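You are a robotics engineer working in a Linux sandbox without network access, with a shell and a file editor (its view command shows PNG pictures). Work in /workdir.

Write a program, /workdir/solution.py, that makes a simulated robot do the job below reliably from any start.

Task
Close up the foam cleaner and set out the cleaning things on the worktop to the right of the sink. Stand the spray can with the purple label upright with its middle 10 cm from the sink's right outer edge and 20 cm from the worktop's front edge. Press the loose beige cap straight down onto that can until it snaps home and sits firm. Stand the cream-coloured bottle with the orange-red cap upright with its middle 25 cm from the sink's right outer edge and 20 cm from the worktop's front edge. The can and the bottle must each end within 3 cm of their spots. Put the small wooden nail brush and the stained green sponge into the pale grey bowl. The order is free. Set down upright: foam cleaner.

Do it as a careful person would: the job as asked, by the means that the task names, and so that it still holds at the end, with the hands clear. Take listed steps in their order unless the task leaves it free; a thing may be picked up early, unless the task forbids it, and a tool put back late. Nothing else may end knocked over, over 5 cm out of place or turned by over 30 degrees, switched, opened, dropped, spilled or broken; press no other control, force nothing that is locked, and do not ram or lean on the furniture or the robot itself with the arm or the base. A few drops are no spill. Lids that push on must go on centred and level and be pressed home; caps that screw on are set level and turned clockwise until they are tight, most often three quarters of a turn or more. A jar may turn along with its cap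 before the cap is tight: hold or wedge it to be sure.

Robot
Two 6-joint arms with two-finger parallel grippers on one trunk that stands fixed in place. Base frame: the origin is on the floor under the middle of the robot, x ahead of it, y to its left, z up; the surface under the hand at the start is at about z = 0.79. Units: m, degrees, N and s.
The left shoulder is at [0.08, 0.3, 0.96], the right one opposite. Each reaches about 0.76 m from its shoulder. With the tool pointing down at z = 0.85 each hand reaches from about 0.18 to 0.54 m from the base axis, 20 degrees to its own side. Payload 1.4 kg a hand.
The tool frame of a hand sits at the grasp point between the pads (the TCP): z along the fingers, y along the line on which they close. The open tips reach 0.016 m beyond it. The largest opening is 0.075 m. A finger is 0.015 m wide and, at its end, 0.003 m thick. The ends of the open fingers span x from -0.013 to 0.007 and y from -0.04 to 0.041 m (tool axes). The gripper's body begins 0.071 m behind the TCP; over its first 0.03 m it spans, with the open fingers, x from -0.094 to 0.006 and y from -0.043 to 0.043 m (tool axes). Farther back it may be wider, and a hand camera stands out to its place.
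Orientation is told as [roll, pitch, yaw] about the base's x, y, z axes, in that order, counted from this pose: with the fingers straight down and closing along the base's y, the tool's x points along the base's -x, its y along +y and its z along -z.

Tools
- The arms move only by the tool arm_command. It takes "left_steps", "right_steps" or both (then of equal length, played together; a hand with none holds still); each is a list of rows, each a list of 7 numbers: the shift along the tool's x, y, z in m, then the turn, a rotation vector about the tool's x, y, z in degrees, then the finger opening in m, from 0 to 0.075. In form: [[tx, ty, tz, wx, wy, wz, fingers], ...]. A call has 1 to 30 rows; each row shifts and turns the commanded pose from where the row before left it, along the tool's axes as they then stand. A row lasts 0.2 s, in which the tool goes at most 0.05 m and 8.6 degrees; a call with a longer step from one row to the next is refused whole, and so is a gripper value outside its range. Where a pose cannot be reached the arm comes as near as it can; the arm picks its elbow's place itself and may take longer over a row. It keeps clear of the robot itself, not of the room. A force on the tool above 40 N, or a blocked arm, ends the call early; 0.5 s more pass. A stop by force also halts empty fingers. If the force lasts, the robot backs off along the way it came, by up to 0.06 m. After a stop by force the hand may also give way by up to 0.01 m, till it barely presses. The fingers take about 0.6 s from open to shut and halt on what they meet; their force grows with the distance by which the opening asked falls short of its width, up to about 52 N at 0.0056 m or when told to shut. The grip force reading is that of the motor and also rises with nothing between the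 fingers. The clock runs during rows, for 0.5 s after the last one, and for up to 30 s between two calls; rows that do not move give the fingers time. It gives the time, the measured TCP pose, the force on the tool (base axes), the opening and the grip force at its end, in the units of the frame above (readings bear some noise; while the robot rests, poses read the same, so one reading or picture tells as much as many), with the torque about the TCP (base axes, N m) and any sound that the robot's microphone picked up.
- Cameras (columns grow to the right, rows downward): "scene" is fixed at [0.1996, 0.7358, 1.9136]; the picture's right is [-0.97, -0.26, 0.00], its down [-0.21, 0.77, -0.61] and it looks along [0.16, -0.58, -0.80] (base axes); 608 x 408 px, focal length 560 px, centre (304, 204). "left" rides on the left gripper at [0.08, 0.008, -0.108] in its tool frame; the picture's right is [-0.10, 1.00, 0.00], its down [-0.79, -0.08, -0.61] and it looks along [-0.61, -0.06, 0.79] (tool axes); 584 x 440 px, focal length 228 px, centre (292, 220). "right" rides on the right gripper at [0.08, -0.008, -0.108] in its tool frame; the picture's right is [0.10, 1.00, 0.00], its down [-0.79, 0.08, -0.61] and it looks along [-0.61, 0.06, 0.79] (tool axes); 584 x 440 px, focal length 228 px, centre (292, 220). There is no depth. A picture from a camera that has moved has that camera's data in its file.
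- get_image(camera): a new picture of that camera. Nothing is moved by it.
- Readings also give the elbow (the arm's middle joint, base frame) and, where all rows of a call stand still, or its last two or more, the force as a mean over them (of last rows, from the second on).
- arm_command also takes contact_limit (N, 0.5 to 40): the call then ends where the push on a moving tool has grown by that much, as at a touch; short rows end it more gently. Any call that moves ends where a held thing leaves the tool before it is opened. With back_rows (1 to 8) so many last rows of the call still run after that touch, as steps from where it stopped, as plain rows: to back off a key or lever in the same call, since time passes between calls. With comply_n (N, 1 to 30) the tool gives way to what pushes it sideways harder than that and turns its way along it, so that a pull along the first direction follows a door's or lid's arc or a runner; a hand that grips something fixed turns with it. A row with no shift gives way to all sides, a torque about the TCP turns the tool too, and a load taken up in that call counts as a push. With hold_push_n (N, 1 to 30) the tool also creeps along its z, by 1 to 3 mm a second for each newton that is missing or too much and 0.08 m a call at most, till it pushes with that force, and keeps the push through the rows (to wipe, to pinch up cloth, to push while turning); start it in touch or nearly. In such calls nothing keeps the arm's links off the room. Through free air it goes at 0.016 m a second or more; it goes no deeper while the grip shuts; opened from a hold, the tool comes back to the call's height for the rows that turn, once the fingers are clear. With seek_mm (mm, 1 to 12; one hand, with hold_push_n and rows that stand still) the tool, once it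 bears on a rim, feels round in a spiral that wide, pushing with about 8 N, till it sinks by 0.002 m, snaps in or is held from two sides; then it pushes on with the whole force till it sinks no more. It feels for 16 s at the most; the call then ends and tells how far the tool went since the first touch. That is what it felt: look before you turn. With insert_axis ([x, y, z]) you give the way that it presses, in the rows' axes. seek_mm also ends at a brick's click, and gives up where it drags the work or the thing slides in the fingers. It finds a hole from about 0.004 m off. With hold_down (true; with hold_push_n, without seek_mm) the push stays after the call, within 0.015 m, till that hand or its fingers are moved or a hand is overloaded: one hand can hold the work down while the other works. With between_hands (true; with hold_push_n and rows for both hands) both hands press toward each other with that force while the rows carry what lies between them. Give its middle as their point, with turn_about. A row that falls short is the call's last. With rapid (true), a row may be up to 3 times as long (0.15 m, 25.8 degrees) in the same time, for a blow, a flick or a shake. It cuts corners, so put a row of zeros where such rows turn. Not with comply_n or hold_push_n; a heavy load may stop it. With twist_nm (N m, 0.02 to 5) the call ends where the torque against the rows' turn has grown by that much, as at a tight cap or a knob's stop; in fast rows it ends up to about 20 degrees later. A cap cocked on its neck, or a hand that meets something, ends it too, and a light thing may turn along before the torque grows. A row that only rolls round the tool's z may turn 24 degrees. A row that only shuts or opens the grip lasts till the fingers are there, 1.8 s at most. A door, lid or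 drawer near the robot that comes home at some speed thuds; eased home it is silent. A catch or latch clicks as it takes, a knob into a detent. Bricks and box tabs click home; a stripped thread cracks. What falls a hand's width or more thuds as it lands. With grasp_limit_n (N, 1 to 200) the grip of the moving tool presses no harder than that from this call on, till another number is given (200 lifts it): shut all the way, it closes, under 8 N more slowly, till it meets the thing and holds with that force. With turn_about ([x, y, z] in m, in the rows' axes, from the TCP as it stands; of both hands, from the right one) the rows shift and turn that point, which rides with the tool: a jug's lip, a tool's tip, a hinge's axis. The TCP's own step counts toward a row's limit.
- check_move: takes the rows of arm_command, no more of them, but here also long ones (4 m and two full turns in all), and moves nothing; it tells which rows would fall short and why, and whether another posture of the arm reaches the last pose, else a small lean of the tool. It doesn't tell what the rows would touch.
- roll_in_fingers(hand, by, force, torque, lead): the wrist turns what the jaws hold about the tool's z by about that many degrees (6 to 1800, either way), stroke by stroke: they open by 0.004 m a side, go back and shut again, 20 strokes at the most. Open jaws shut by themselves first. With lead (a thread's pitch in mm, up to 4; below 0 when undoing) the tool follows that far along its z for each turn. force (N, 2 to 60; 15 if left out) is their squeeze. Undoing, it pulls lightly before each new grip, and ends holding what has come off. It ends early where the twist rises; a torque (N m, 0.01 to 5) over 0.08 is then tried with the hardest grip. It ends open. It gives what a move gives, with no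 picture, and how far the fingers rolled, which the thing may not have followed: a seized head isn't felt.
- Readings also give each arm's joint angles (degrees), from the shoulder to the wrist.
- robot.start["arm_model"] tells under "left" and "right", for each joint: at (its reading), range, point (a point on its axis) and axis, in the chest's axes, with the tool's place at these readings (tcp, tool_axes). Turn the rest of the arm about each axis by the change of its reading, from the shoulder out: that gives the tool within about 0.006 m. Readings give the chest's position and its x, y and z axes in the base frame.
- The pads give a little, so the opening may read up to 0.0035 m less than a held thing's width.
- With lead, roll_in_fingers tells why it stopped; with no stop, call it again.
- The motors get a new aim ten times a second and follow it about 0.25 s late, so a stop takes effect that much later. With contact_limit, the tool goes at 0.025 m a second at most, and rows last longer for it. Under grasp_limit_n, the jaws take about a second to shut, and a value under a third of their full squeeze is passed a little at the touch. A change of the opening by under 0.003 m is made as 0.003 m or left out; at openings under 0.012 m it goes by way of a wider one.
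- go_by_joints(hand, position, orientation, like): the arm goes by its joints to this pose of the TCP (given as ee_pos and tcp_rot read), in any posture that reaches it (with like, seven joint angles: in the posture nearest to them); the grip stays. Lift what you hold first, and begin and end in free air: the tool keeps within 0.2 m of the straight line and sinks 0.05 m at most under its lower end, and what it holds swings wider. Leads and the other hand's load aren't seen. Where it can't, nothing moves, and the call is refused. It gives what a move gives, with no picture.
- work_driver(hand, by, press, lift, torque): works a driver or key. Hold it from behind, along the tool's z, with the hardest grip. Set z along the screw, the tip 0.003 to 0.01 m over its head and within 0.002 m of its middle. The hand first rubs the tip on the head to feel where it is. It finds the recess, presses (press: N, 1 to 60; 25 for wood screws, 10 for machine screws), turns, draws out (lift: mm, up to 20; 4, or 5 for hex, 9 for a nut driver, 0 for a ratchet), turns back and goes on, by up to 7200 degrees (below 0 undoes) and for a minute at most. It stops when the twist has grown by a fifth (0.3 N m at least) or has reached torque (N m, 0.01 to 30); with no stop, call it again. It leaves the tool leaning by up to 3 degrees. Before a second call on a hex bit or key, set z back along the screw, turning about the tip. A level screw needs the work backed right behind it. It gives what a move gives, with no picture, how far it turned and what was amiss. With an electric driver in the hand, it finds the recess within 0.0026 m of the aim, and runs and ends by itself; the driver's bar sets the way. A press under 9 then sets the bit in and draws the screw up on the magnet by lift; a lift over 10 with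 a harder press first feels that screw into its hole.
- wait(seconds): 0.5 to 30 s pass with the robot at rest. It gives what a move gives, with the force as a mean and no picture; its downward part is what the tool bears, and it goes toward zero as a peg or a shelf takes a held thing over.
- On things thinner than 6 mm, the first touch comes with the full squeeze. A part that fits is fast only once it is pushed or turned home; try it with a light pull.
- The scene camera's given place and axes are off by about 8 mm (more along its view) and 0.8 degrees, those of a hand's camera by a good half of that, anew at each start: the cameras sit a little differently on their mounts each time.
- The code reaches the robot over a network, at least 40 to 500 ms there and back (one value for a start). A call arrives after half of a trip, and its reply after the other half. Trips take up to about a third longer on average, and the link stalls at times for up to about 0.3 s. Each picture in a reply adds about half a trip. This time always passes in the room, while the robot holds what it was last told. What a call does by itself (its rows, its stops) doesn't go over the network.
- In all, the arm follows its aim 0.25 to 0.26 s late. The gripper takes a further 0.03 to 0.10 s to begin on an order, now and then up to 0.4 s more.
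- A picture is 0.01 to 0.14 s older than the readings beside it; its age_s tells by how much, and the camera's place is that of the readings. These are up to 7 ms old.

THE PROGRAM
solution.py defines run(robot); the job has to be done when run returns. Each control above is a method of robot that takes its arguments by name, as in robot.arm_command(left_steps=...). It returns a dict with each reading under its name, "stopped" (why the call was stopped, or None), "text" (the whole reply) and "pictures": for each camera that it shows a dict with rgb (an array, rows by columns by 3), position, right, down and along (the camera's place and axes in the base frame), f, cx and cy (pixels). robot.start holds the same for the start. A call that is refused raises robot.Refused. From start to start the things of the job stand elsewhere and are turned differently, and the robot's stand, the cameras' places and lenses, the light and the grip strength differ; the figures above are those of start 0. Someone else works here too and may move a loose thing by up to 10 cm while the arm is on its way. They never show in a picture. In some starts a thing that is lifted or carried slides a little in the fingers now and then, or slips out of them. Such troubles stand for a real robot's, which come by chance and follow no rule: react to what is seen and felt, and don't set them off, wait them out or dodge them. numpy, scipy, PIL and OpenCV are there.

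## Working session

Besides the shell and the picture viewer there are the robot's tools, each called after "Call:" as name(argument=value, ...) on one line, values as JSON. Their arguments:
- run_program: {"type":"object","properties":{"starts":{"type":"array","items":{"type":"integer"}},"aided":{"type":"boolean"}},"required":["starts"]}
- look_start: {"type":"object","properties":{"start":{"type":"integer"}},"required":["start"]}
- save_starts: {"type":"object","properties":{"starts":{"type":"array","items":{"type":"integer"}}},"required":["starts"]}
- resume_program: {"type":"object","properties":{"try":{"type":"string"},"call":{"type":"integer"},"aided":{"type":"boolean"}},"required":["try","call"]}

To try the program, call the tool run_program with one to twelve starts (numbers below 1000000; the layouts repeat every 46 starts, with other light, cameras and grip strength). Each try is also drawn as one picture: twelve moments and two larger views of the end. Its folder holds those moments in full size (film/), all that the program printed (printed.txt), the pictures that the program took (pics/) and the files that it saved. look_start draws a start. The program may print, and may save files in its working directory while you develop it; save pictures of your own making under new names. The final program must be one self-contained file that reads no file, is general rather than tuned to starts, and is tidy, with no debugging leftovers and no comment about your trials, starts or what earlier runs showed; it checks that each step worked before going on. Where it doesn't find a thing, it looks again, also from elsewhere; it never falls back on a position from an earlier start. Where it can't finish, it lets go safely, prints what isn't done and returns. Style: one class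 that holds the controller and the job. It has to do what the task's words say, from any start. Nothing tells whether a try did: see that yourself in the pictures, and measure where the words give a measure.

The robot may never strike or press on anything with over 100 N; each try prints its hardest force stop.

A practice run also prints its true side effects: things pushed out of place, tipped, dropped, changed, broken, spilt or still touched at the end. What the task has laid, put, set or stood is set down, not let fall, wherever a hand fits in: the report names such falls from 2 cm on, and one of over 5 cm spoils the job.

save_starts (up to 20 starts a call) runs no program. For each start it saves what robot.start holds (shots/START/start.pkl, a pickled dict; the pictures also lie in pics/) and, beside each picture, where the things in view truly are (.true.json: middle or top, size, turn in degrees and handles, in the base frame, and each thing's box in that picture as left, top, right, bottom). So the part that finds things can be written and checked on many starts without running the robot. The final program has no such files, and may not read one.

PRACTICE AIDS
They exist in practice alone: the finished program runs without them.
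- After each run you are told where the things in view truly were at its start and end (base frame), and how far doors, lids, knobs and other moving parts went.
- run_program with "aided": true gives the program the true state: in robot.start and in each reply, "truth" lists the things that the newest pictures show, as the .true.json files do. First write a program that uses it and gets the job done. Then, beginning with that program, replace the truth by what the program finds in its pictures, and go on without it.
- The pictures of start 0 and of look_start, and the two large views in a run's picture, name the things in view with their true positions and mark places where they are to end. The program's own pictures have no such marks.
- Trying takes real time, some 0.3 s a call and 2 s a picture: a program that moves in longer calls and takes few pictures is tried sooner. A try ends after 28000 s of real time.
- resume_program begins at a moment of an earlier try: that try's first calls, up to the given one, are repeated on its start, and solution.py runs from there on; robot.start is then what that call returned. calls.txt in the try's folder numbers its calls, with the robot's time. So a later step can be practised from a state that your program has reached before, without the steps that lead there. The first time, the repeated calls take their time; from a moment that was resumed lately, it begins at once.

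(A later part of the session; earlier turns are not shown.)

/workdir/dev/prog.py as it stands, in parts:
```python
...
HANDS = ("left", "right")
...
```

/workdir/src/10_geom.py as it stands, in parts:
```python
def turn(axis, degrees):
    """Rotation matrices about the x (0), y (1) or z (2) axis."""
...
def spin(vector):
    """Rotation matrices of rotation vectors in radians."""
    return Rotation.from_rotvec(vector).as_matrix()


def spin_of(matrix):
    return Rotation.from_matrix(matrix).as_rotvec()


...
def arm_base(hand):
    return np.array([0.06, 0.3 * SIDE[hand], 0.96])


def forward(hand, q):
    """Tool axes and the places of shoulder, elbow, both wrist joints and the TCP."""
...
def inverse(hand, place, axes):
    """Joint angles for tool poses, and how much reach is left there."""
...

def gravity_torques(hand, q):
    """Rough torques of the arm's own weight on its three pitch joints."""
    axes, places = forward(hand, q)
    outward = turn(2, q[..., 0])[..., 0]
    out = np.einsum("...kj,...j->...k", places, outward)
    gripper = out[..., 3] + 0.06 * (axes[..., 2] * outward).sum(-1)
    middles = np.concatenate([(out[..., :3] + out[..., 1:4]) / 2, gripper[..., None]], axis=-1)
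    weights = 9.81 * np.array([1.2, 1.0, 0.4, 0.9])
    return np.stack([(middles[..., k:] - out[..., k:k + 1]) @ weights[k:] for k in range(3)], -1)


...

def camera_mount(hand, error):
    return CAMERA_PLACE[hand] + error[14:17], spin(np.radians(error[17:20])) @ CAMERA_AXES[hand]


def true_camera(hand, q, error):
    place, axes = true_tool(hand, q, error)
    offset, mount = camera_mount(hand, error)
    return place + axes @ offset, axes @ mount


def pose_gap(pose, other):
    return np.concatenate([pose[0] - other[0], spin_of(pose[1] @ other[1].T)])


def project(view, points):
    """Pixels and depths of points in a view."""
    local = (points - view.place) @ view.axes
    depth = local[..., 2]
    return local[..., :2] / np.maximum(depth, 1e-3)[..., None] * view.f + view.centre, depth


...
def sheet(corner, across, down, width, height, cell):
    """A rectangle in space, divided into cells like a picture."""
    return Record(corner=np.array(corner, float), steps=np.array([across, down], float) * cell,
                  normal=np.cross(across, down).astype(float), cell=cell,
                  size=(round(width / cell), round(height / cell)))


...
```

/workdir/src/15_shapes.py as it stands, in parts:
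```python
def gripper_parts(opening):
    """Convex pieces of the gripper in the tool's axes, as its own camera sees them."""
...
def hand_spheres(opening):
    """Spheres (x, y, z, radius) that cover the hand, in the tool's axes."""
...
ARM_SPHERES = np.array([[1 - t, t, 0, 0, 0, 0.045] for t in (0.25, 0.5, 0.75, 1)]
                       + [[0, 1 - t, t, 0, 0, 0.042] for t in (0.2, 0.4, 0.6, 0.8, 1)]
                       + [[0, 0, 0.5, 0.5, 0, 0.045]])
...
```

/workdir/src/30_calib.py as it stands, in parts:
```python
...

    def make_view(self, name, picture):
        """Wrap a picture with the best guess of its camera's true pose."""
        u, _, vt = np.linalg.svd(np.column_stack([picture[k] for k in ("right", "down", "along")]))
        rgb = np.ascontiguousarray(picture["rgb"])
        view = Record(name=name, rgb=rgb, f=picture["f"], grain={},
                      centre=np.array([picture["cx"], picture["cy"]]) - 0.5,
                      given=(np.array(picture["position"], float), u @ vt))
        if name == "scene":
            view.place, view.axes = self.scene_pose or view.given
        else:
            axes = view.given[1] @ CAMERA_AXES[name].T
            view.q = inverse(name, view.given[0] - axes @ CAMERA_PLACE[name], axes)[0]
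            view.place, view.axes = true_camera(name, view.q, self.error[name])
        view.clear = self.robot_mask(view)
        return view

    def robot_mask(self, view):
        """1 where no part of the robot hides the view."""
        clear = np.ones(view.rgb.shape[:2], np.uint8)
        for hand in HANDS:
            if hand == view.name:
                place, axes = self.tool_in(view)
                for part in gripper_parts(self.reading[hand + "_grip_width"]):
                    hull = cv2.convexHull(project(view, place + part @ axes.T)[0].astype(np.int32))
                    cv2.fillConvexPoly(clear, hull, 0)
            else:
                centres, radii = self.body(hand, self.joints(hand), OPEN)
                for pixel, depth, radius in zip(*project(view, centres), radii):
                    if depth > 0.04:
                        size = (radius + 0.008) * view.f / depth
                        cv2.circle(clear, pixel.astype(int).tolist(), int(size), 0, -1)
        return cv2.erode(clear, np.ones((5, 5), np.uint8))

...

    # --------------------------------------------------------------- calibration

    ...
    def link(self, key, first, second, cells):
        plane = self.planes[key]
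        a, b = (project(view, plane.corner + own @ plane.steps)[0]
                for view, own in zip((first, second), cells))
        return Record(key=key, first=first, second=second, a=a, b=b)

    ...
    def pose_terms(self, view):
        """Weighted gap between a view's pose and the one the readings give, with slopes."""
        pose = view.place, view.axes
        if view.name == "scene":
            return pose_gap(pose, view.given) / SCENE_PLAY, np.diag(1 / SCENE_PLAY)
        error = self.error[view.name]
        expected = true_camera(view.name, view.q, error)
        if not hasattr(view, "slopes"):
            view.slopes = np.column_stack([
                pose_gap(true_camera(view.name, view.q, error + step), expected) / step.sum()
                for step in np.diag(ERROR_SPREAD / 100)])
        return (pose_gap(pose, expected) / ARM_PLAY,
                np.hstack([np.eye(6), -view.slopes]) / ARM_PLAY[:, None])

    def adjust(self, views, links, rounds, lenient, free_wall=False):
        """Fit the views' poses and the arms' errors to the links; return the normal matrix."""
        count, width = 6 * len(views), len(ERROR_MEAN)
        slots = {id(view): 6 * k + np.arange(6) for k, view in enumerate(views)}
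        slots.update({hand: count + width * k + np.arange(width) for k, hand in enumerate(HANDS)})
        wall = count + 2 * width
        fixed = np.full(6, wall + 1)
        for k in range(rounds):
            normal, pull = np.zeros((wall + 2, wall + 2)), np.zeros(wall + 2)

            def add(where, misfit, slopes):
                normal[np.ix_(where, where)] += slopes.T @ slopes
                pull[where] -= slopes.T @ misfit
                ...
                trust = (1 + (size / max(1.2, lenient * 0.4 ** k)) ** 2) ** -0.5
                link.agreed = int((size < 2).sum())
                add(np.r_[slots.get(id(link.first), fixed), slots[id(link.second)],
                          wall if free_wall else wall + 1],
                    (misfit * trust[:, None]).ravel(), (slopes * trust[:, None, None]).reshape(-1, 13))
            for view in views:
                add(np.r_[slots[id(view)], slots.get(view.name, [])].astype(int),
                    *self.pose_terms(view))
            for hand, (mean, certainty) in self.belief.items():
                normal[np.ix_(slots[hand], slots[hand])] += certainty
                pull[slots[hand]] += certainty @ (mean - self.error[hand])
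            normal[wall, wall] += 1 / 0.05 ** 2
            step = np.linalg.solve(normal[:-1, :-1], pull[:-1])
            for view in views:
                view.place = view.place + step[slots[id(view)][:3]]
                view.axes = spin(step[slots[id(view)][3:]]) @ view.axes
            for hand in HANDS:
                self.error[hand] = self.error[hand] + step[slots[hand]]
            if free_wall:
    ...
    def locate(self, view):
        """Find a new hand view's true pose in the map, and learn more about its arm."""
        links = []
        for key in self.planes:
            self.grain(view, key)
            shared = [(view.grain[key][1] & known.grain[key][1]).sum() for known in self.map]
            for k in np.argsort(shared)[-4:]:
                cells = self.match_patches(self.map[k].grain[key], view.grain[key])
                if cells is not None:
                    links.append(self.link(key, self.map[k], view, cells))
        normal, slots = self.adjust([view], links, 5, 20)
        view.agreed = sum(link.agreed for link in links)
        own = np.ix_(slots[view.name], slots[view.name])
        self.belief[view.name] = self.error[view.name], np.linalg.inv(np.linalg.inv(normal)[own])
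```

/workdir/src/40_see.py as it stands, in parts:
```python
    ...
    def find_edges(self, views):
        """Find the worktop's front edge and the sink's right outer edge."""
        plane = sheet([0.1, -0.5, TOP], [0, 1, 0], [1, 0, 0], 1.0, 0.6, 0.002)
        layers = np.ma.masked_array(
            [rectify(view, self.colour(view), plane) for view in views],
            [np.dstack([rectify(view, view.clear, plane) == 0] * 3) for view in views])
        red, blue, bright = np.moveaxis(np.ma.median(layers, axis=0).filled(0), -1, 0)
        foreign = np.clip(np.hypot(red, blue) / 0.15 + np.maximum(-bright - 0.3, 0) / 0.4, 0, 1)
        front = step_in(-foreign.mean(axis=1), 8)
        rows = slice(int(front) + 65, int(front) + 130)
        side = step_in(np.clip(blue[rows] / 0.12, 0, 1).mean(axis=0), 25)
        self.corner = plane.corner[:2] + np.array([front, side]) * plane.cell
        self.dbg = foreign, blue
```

```bash
cd /workdir
cat > src/00_head.py <<'EOF'
"""Close the foam cleaner and set out the cleaning things beside the sink.

The arms' readings are off by degrees, so the program first matches the grain of the
worktop and the wall between its pictures and works out each arm's true geometry from
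that. Things are then found by colour and fitted by their outlines, and every move is
checked against what stands around. Lengths are in metres and angles in degrees.
"""
import itertools
from types import SimpleNamespace as Record

import cv2
import numpy as np
from scipy.spatial.transform import Rotation

TOP = 0.79
UP = np.array([0.0, 0.0, 1.0])
OPEN = 0.075

# Where things are to stand, from the corner of the front edge and the sink's right edge.
SPOTS = {"can": np.array([0.20, -0.10]), "bottle": np.array([0.20, -0.25])}

# The arms.
SIDE = {"left": 1.0, "right": -1.0}
UPPER_ARM, FOREARM, WRIST, SHOULDER, ELBOW_BEND = 0.264, 0.25225, 0.074, 0.02, 13.76
TOOL = np.array([0.044, 0.0, 0.1663])
JOINT_RANGE = np.array([[-148, -88, ELBOW_BEND, -88, -88, -118], [148, 118, 175, 88, 88, 118]])
JOINT_GIVE = np.degrees(1 / np.array([80.0, 80.0, 80.0, 10.0, 10.0, 10.0]))
JOINT_LAG = np.array([0.2, 0.5, 0.4, 0.4, 0.28, 0.26])
POINTING_DOWN = np.diag([-1.0, 1.0, -1.0])
CAMERA_PLACE = {hand: np.array([0.08, 0.008 * side, -0.1076]) for hand, side in SIDE.items()}
CAMERA_AXES = {
    "left": Rotation.from_rotvec([-28.42, -31.36, 91.76], degrees=True).as_matrix(),
    "right": Rotation.from_rotvec([-30.56, -27.73, 81.10], degrees=True).as_matrix(),
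}
# An arm's errors: joint zeros, shift and tilt of its base, unread give of three joints per
# N m, shift and turn of its camera.
ERROR_MEAN = np.array([0.0] * 11 + [0.05, 0.12, 0.35] + [0.0] * 6)
ERROR_SPREAD = np.array([2.0] * 6 + [0.008] * 3 + [0.7] * 2 + [0.04, 0.08, 0.2]
                        + [0.004] * 3 + [0.35] * 3)
ARM_PLAY = np.array([0.0006] * 3 + [np.radians(0.15)] * 3)
SCENE_PLAY = np.array([0.008] * 3 + [np.radians(0.7)] * 3)

# Fitting outlines.
FIT_STEPS = 7
COLOUR_NOISE = np.array([0.02, 0.02, 0.07], np.float32)
STEP_FILTER = np.array([[-0.15, -0.35, -0.5, 0, 0.5, 0.35, 0.15]], np.float32)
PLAIN_CONTRAST = 0.3

# The first round of pictures: hand, place, heading, pitch and roll.
SURVEY = [
    ("left", (0.33, 0.30, 1.00), 0, 75, 0), ("right", (0.33, -0.30, 1.00), 0, 75, 0),
    ("left", (0.28, 0.24, 1.04), -45, 66, 10), ("right", (0.29, -0.42, 1.04), -20, 70, 0),
    ("left", (0.27, 0.16, 1.04), -30, 72, 25), ("right", (0.27, -0.18, 1.04), 25, 70, -25),
    ("left", (0.37, 0.14, 1.06), -32, 50, 0), ("right", (0.37, -0.14, 1.06), 32, 50, 0),
    ("left", (0.45, 0.17, 1.10), -5, 30, 0), ("right", (0.47, -0.19, 1.10), 5, 30, 0),
]
EOF
python3 - <<'EOF'
import re
p='/workdir/src/10_geom.py'; s=open(p).read()
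a=s.index('def gravity_torques'); b=s.index('def camera_mount')
s=s[:a]+'''def gravity_torques(hand, q, load):
    """Rough torques of the arm's own weight and of a load on its three pitch joints."""
    axes, places = forward(hand, q)
    outward = turn(2, q[..., 0])[..., 0]
    out = np.einsum("...kj,...j->...k", places, outward)
    gripper = out[..., 3] + 0.06 * (axes[..., 2] * outward).sum(-1)
    middles = np.concatenate([(out[..., :3] + out[..., 1:4]) / 2, gripper[..., None]], axis=-1)
    weights = 9.81 * np.array([1.2, 1.0, 0.4, 0.9])
    return np.stack([(middles[..., k:] - out[..., k:k + 1]) @ weights[k:]
                     + load * (out[..., 4] - out[..., k]) for k in range(3)], axis=-1)


def lift_per_newton(hand, q):
    """How far ahead of the joints their aims must lie to bear a newton at the TCP."""
    heights = forward(hand, q[..., None, :] + np.eye(7, 6) * 0.01)[1][..., 4, 2]
    return (heights[..., :6] - heights[..., 6:]) / np.radians(0.01) * JOINT_GIVE


def true_tool(hand, q, error, load=0.0):
    """Where the tool truly is when the joints read q."""
    angles = q + error[:6]
    angles[..., 1:4] += error[11:14] * gravity_torques(hand, q, load)
    axes, places = forward(hand, angles)
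    tilt, base = turn(0, error[9]) @ turn(1, error[10]), arm_base(hand)
    return base + error[6:9] + (places[..., 4, :] - base) @ tilt.T, tilt @ axes


def true_joints(hand, place, axes, error, load=0.0):
    """What the joints have to read for a true tool pose, and the leeway left to the arm."""
    tilt, base = turn(0, error[9]) @ turn(1, error[10]), arm_base(hand)
    angles, reach = inverse(hand, base + (place - base - error[6:9]) @ tilt, tilt.T @ axes)
    q = angles - error[:6]
    for _ in range(2):
        q[..., 1:4] = (angles - error[:6])[..., 1:4] - error[11:14] * gravity_torques(hand, q, load)
    free = np.minimum(q - JOINT_RANGE[0], JOINT_RANGE[1] - q).min(axis=-1)
    return q, np.minimum(reach, 0.002 * free)


'''+s[b:]
s=s.replace('''def true_camera(hand, q, error):
    place, axes = true_tool(hand, q, error)''','''def true_camera(hand, q, error, load=0.0):
    place, axes = true_tool(hand, q, error, load)''')
s+='''

def tilt_of(axes):
    return np.degrees(np.arccos(np.clip(axes[..., 2, 2], -1, 1)))


def compose(pose, inner):
    """The pose of something that is given in the frame of another pose."""
    return pose[0] + (pose[1] @ inner[0][..., None])[..., 0], pose[1] @ inner[1]


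def invert(pose):
    return -(pose[1].mT @ pose[0][..., None])[..., 0], pose[1].mT


def backed(pose, back=0.0, up=0.0):
    """A tool pose drawn back along the fingers and raised."""
    return pose[0] - back * pose[1][..., 2] + up * UP, pose[1]


def route(start, goal, bends, share):
    """Poses at shares of the way from start to goal, bent by waves in place, heading and pitch."""
    waves = np.sin(np.pi * share[:, None] * np.arange(1, bends.shape[-2] + 1)) @ bends
    axes = spin(share[:, None] * spin_of(goal[1] @ start[1].T)) @ start[1]
    return (start[0] + share[:, None] * (goal[0] - start[0]) + waves[..., :3],
            turn(2, waves[..., 3]) @ axes @ turn(1, waves[..., 4]))


def strides(places, axes):
    """The effort of each step of a route, counting six millimetres for a degree."""
    cosine = ((axes[..., 1:, :, :] * axes[..., :-1, :, :]).sum(axis=(-1, -2)) - 1) / 2
    return np.hypot(np.linalg.norm(np.diff(places, axis=-2), axis=-1),
                    0.006 * np.degrees(np.arccos(np.clip(cosine, -1, 1))))


def distances(points, blocks):
    """Distance of points from the nearest of some upright blocks (see block)."""
    x, y, z = (points[..., k, None].astype(np.float32) for k in range(3))
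    mx, my, low, high, length, width, corner, heading = blocks.T.astype(np.float32)
    cos, sin = np.cos(np.radians(heading)), np.sin(np.radians(heading))

    def outside(a, b):
        return np.sqrt(np.maximum(a, 0) ** 2 + np.maximum(b, 0) ** 2) + np.minimum(np.maximum(a, b), 0)

    flat = outside(np.abs((x - mx) * cos + (y - my) * sin) - (length / 2 - corner),
                   np.abs((y - my) * cos - (x - mx) * sin) - (width / 2 - corner)) - corner
    return outside(flat, np.maximum(low - z, z - high)).min(axis=-1)
'''
open(p,'w').write(s)
EOF
cat > src/16_kinds.py <<'EOF'


def loop(height, length, width=None, corner=None, count=32):
    """Points round a level rectangle with rounded corners; a circle if only a length is given."""
    width = length if width is None else width
    corner = width / 2 if corner is None else corner
    angle = (np.arange(count) + 0.5) * 2 * np.pi / count
    way = np.column_stack([np.cos(angle), np.sin(angle)])
    flat = np.sign(way) * [length / 2 - corner, width / 2 - corner] + corner * way
    return np.column_stack([flat, np.full(count, height)])


def hull(*loops):
    return np.vstack(loops)


def block(low, high, length, width=None, corner=0.0, at=(0.0, 0.0), heading=0.0):
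    """An upright block with rounded corners; a cylinder if only a length is given."""
    if width is None:
        width, corner = length, length / 2
    return [*at, low, high, length, width, corner, heading]


def placed(blocks, place, heading):
    blocks = np.array(blocks)
    blocks[:, :2] = blocks[:, :2] @ turn(2, heading)[:2, :2].T + place[:2]
    return blocks + [0, 0, place[2], place[2], 0, 0, 0, heading]


# Colours as redness, blueness and brightness against the worktop, and their spread.
PURPLE = (0.38, 0.5, -0.6), (0.11, 0.16, 0.6)
ORANGE_RED = (0.53, -0.1, -0.42), (0.09, 0.08, 0.4)
BEIGE = (0.005, -0.082, 0.15), (0.022, 0.022, 0.3)
WOOD = (0.178, -0.24, 0.0), (0.035, 0.045, 0.4)
GREEN = (-0.43, -0.12, -0.65), (0.1, 0.09, 0.5)
PALE_GREY = (-0.023, 0.042, 0.24), (0.02, 0.022, 0.22)
DARK_BROWN = (0.21, -0.11, -0.92), (0.05, 0.06, 0.3)

# Each kind of thing, about the middle of its foot: a coloured patch to find it by, the turns
# to try on that patch (none if it is round), the convex pieces whose outlines show, the room
# that it takes, and how it is gripped.
KINDS = {
    "can": Record(
        colour=PURPLE, patch=(0, 0, 0.104), radius=0.02, turns=(),
        outlines=[hull(loop(0.003, 0.062), loop(0.126, 0.062)),
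                  hull(loop(0.126, 0.062), loop(0.15, 0.028)),
                  hull(loop(0.152, 0.015), loop(0.168, 0.015))],
        blocks=[block(0, 0.128, 0.062), block(0.128, 0.142, 0.05), block(0.142, 0.17, 0.028)],
        grip=Record(height=0.09, pitches=(45, 37, 30, 22), width=0.062, force=40, weight=2.5)),
    "cap": Record(
        colour=BEIGE, patch=(0, 0, 0.042), radius=0.022, turns=(),
        outlines=[hull(loop(0, 0.061), loop(0.0445, 0.06)), loop(0.0445, 0.06)],
        blocks=[block(0, 0.046, 0.061)],
        grip=Record(height=0.029, pitches=(70, 62, 55, 48), width=0.061, force=12, weight=0.1)),
    "bottle": Record(
        colour=ORANGE_RED, patch=(0, 0, 0.232), radius=0.01, turns=range(0, 180, 30),
        outlines=[hull(loop(0.221, 0.031), loop(0.244, 0.031)),
                  hull(loop(0, 0.081) * [1, 0.62, 1], loop(0.178, 0.081) * [1, 0.62, 1],
                       loop(0.215, 0.029))],
        blocks=[block(0, 0.182, 0.08, 0.046, 0.022), block(0.182, 0.2, 0.066, 0.04, 0.019),
                block(0.2, 0.214, 0.044, 0.034, 0.017), block(0.214, 0.244, 0.031)],
        grip=Record(height=0.232, pitches=(30, 22, 15, 9, 3), width=0.03, force=45, weight=4.0)),
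    "brush": Record(
        colour=WOOD, patch=(0, 0, 0.03), radius=0.018, turns=(0,),
        outlines=[hull(loop(0.016, 0.095, 0.036, 0.013), loop(0.031, 0.095, 0.036, 0.013),
                       loop(0.034, 0.089, 0.03, 0.013))],
        blocks=[block(0, 0.034, 0.095, 0.036, 0.012)],
        grip=Record(height=0.026, pitches=(80, 70, 60, 50), width=0.036, force=25, weight=0.4)),
    "sponge": Record(
        colour=GREEN, patch=(0, 0, 0.031), radius=0.028, turns=(0,),
        outlines=[hull(loop(0.001, 0.097, 0.061, 0.005), loop(0.031, 0.097, 0.061, 0.005))],
        blocks=[block(0, 0.034, 0.097, 0.061, 0.005)],
        grip=Record(height=0.023, pitches=(80, 70, 60, 50), width=0.06, force=10, weight=0.2)),
    "bowl": Record(
        colour=PALE_GREY, patch=(0, 0, 0.066), radius=0.06, turns=(),
        outlines=[loop(0.068, 0.148),
                  hull(loop(0.068, 0.148), loop(0.04, 0.136), loop(0.02, 0.107), loop(0.004, 0.063))],
        blocks=[block(0, 0.068, 0.15)]),
    "holder": Record(
        colour=DARK_BROWN, patch=(0.068, 0, 0.2), radius=0.015, turns=range(0, 360, 30),
        outlines=[hull(loop(0, 0.096, 0.076, 0.002), loop(0.15, 0.096, 0.076, 0.002)),
                  loop(0.15, 0.096, 0.076, 0.002)],
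        blocks=[block(0, 0.15, 0.096, 0.076), block(0.15, 0.19, 0.03, 0.056, at=(0.052, 0)),
                block(0.19, 0.228, 0.03, 0.056, at=(0.069, 0))]),
}

# Room to keep out of, from the corner of the front edge and the sink's right edge: the wall
# with its kerb, the sink, the taps, and what is stored along the wall.
WORKTOP_DEPTH = 0.578
KEEP_OUT = [
    block(0, 1.2, 0.2, 3.0, at=(WORKTOP_DEPTH + 0.1, 0)),
    block(0, 0.11, 0.2, 3.0, at=(WORKTOP_DEPTH + 0.078, 0)),
    block(0, 0.075, 0.36, 0.5, at=(0.3, 0.31)),
    block(0, 0.4, 0.3, 0.18, at=(0.43, 0.39)),
    block(0, 0.08, 0.055, at=(0.508, 0.062)),
    block(0, 0.33, 0.024, at=(0.508, 0.062)),
    block(0.23, 0.335, 0.17, 0.026, 0.01, at=(0.44, 0.09), heading=157),
    block(0, 0.24, 0.02, at=(0.373, 0.119)),
    block(0, 0.2, 0.046, 0.08, 0.022, at=(0.527, -0.046)),
    block(0.2, 0.254, 0.034, at=(0.527, -0.046)),
    block(0, 0.37, 0.12, at=(0.503, -0.472)),
]
EOF
sed -i '/^WORKTOP_DEPTH/d' src/15_shapes.py
cat > src/20_class.py <<'EOF'


class CleaningJob:
    """The controller of the two arms, and the job."""

    def __init__(self, robot):
        self.robot = robot
        self.reading = robot.start
        self.arms = {
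            hand: Record(hand=hand, error=ERROR_MEAN, mean=ERROR_MEAN,
                         certainty=np.diag(ERROR_SPREAD ** -2), command=self.read_pose(hand),
                         lead=np.zeros(6), trim=np.zeros(6), load=0.0, opening=OPEN, held=None)
            for hand in SIDE}
        self.planes = {"top": sheet([0.84, 0.5, TOP], [0, -1, 0], [-1, 0, 0], 1.3, 0.64, 0.002)}
        self.map, self.scene_pose, self.white, self.corner = [], None, {}, None
        self.things = {}
        self.random = np.random.default_rng(0)

    def note(self, *words):  #DEV
        text = " ".join(np.array2string(w, precision=1, suppress_small=True) if isinstance(w, np.ndarray)  #DEV
                        else "%.2f" % w if isinstance(w, float) else str(w) for w in words)  #DEV
        if hasattr(self.robot, "note"): self.robot.note(text, self)  #DEV

    def read_pose(self, hand):
        axes = Rotation.from_euler("xyz", self.reading[hand + "_tcp_rot"], degrees=True).as_matrix()
        return np.array(self.reading[hand + "_ee_pos"], float), axes @ POINTING_DOWN

    def joints(self, arm):
        return inverse(arm.hand, *self.read_pose(arm.hand))[0]

    def pose(self, arm):
        """The true pose of an arm's tool."""
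        return true_tool(arm.hand, self.joints(arm), arm.error, arm.load)

    def width(self, arm):
        return self.reading[arm.hand + "_grip_width"]

    def body(self, arm, q, opening):
        """Spheres that cover an arm and its hand."""
        joints = forward(arm.hand, q)[1]
        place, axes = true_tool(arm.hand, q, arm.error)
        hand = hand_spheres(opening)
        centres = ARM_SPHERES[:, :5] @ joints, place[..., None, :] + hand[:, :3] @ axes.mT
        return np.concatenate(centres, axis=-2), np.r_[ARM_SPHERES[:, 5], hand[:, 3]]
EOF
python3 - <<'EOF'
p='/workdir/src/30_calib.py'; s=open(p).read()
a=s.index('    def make_view'); b=s.index('    # --------------------------------------------------------------- calibration')
s=s[:a]+'''    def look(self, name):
        """Take a picture and find out where its camera truly was."""
        view = self.make_view(name, self.robot.get_image(camera=name)["pictures"][name])
        if self.map and name != "scene" and abs(self.arms[name].load) < 1:
            self.locate(view)
        self.last_view = view  #DEV
        if hasattr(self.robot, "view"): self.robot.view(view)  #DEV
        return view

    def make_view(self, name, picture):
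        """Wrap a picture with the best guess of its camera's true pose."""
        view = Record(name=name, rgb=np.ascontiguousarray(picture["rgb"]), f=picture["f"],
                      centre=np.array([picture["cx"], picture["cy"]]) - 0.5, grain={})
        if name == "scene":
            u, _, vt = np.linalg.svd(np.column_stack([picture[k] for k in ("right", "down", "along")]))
            view.given = np.array(picture["position"], float), u @ vt
            view.place, view.axes = self.scene_pose or view.given
        else:
            arm = self.arms[name]
            view.q = self.joints(arm)
            view.place, view.axes = true_camera(name, view.q, arm.error, arm.load)
        view.clear = self.robot_mask(view)
        return view

    def robot_mask(self, view):
        """1 where no part of the robot hides the view."""
        clear = np.ones(view.rgb.shape[:2], np.uint8)
        for arm in self.arms.values():
            if arm.hand == view.name:
                place, axes = self.tool_in(view)
                for part in gripper_parts(self.width(arm)):
                    shape = cv2.convexHull(project(view, place + part @ axes.T)[0].astype(np.int32))
                    cv2.fillConvexPoly(clear, shape, 0)
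            else:
                centres, radii = self.body(arm, self.joints(arm), OPEN)
                for pixel, depth, radius in zip(*project(view, centres), radii):
                    if depth > 0.04:
                        size = (radius + 0.008) * view.f / depth
                        cv2.circle(clear, pixel.astype(int).tolist(), int(size), 0, -1)
        return cv2.erode(clear, np.ones((5, 5), np.uint8))

    def tool_in(self, view):
        """The true tool pose at the moment of a hand's picture."""
        mount = camera_mount(view.name, self.arms[view.name].error)
        return compose((view.place, view.axes), invert(mount))

'''+s[b:]
s=s.replace("error = self.error[view.name]","error = self.arms[view.name].error")
s=s.replace("enumerate(HANDS)","enumerate(SIDE)")
s=s.replace('''            for hand, (mean, certainty) in self.belief.items():
                normal[np.ix_(slots[hand], slots[hand])] += certainty
                pull[slots[hand]] += certainty @ (mean - self.error[hand])''','''            for hand, arm in self.arms.items():
                normal[np.ix_(slots[hand], slots[hand])] += arm.certainty
                pull[slots[hand]] += arm.certainty @ (arm.mean - arm.error)''')
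s=s.replace('''            for hand in HANDS:
                self.error[hand] = self.error[hand] + step[slots[hand]]''','''            for hand, arm in self.arms.items():
                arm.error = arm.error + step[slots[hand]]''')
s=s.replace('''        for hand in HANDS:
            self.belief[hand] = self.error[hand], normal[np.ix_(slots[hand], slots[hand])]''','''        for hand, arm in self.arms.items():
            arm.mean, arm.certainty = arm.error, normal[np.ix_(slots[hand], slots[hand])]''')
s=s.replace('''        normal, slots = self.adjust([view], links, 5, 20)
        view.agreed = sum(link.agreed for link in links)
        own = np.ix_(slots[view.name], slots[view.name])
        self.belief[view.name] = self.error[view.name], np.linalg.inv(np.linalg.inv(normal)[own])''','''        before = view.place, view.axes  #DEV
        normal, slots = self.adjust([view], links, 5, 20)
        arm, own = self.arms[view.name], np.ix_(slots[view.name], slots[view.name])
        arm.mean, arm.certainty = arm.error, np.linalg.inv(np.linalg.inv(normal)[own])
        self.note("  locate", sum(link.agreed for link in links), pose_gap((view.place, view.axes), before) * ([1000] * 3 + [57.3] * 3))  #DEV''')
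open(p,'w').write(s)
p='/workdir/src/40_see.py'; s=open(p).read()
s=s.replace("        self.dbg = foreign, blue\n","")
s=s.replace("self.corner = plane.corner[:2] + np.array([front, side]) * plane.cell","self.corner = plane.corner + np.array([front, side, 0]) * plane.cell + EDGE_ROUNDING")
open(p,'w').write(s)
EOF
grep -n "HANDS\|self.error\|self.belief" src/*.py
```

```text
(no output)
```

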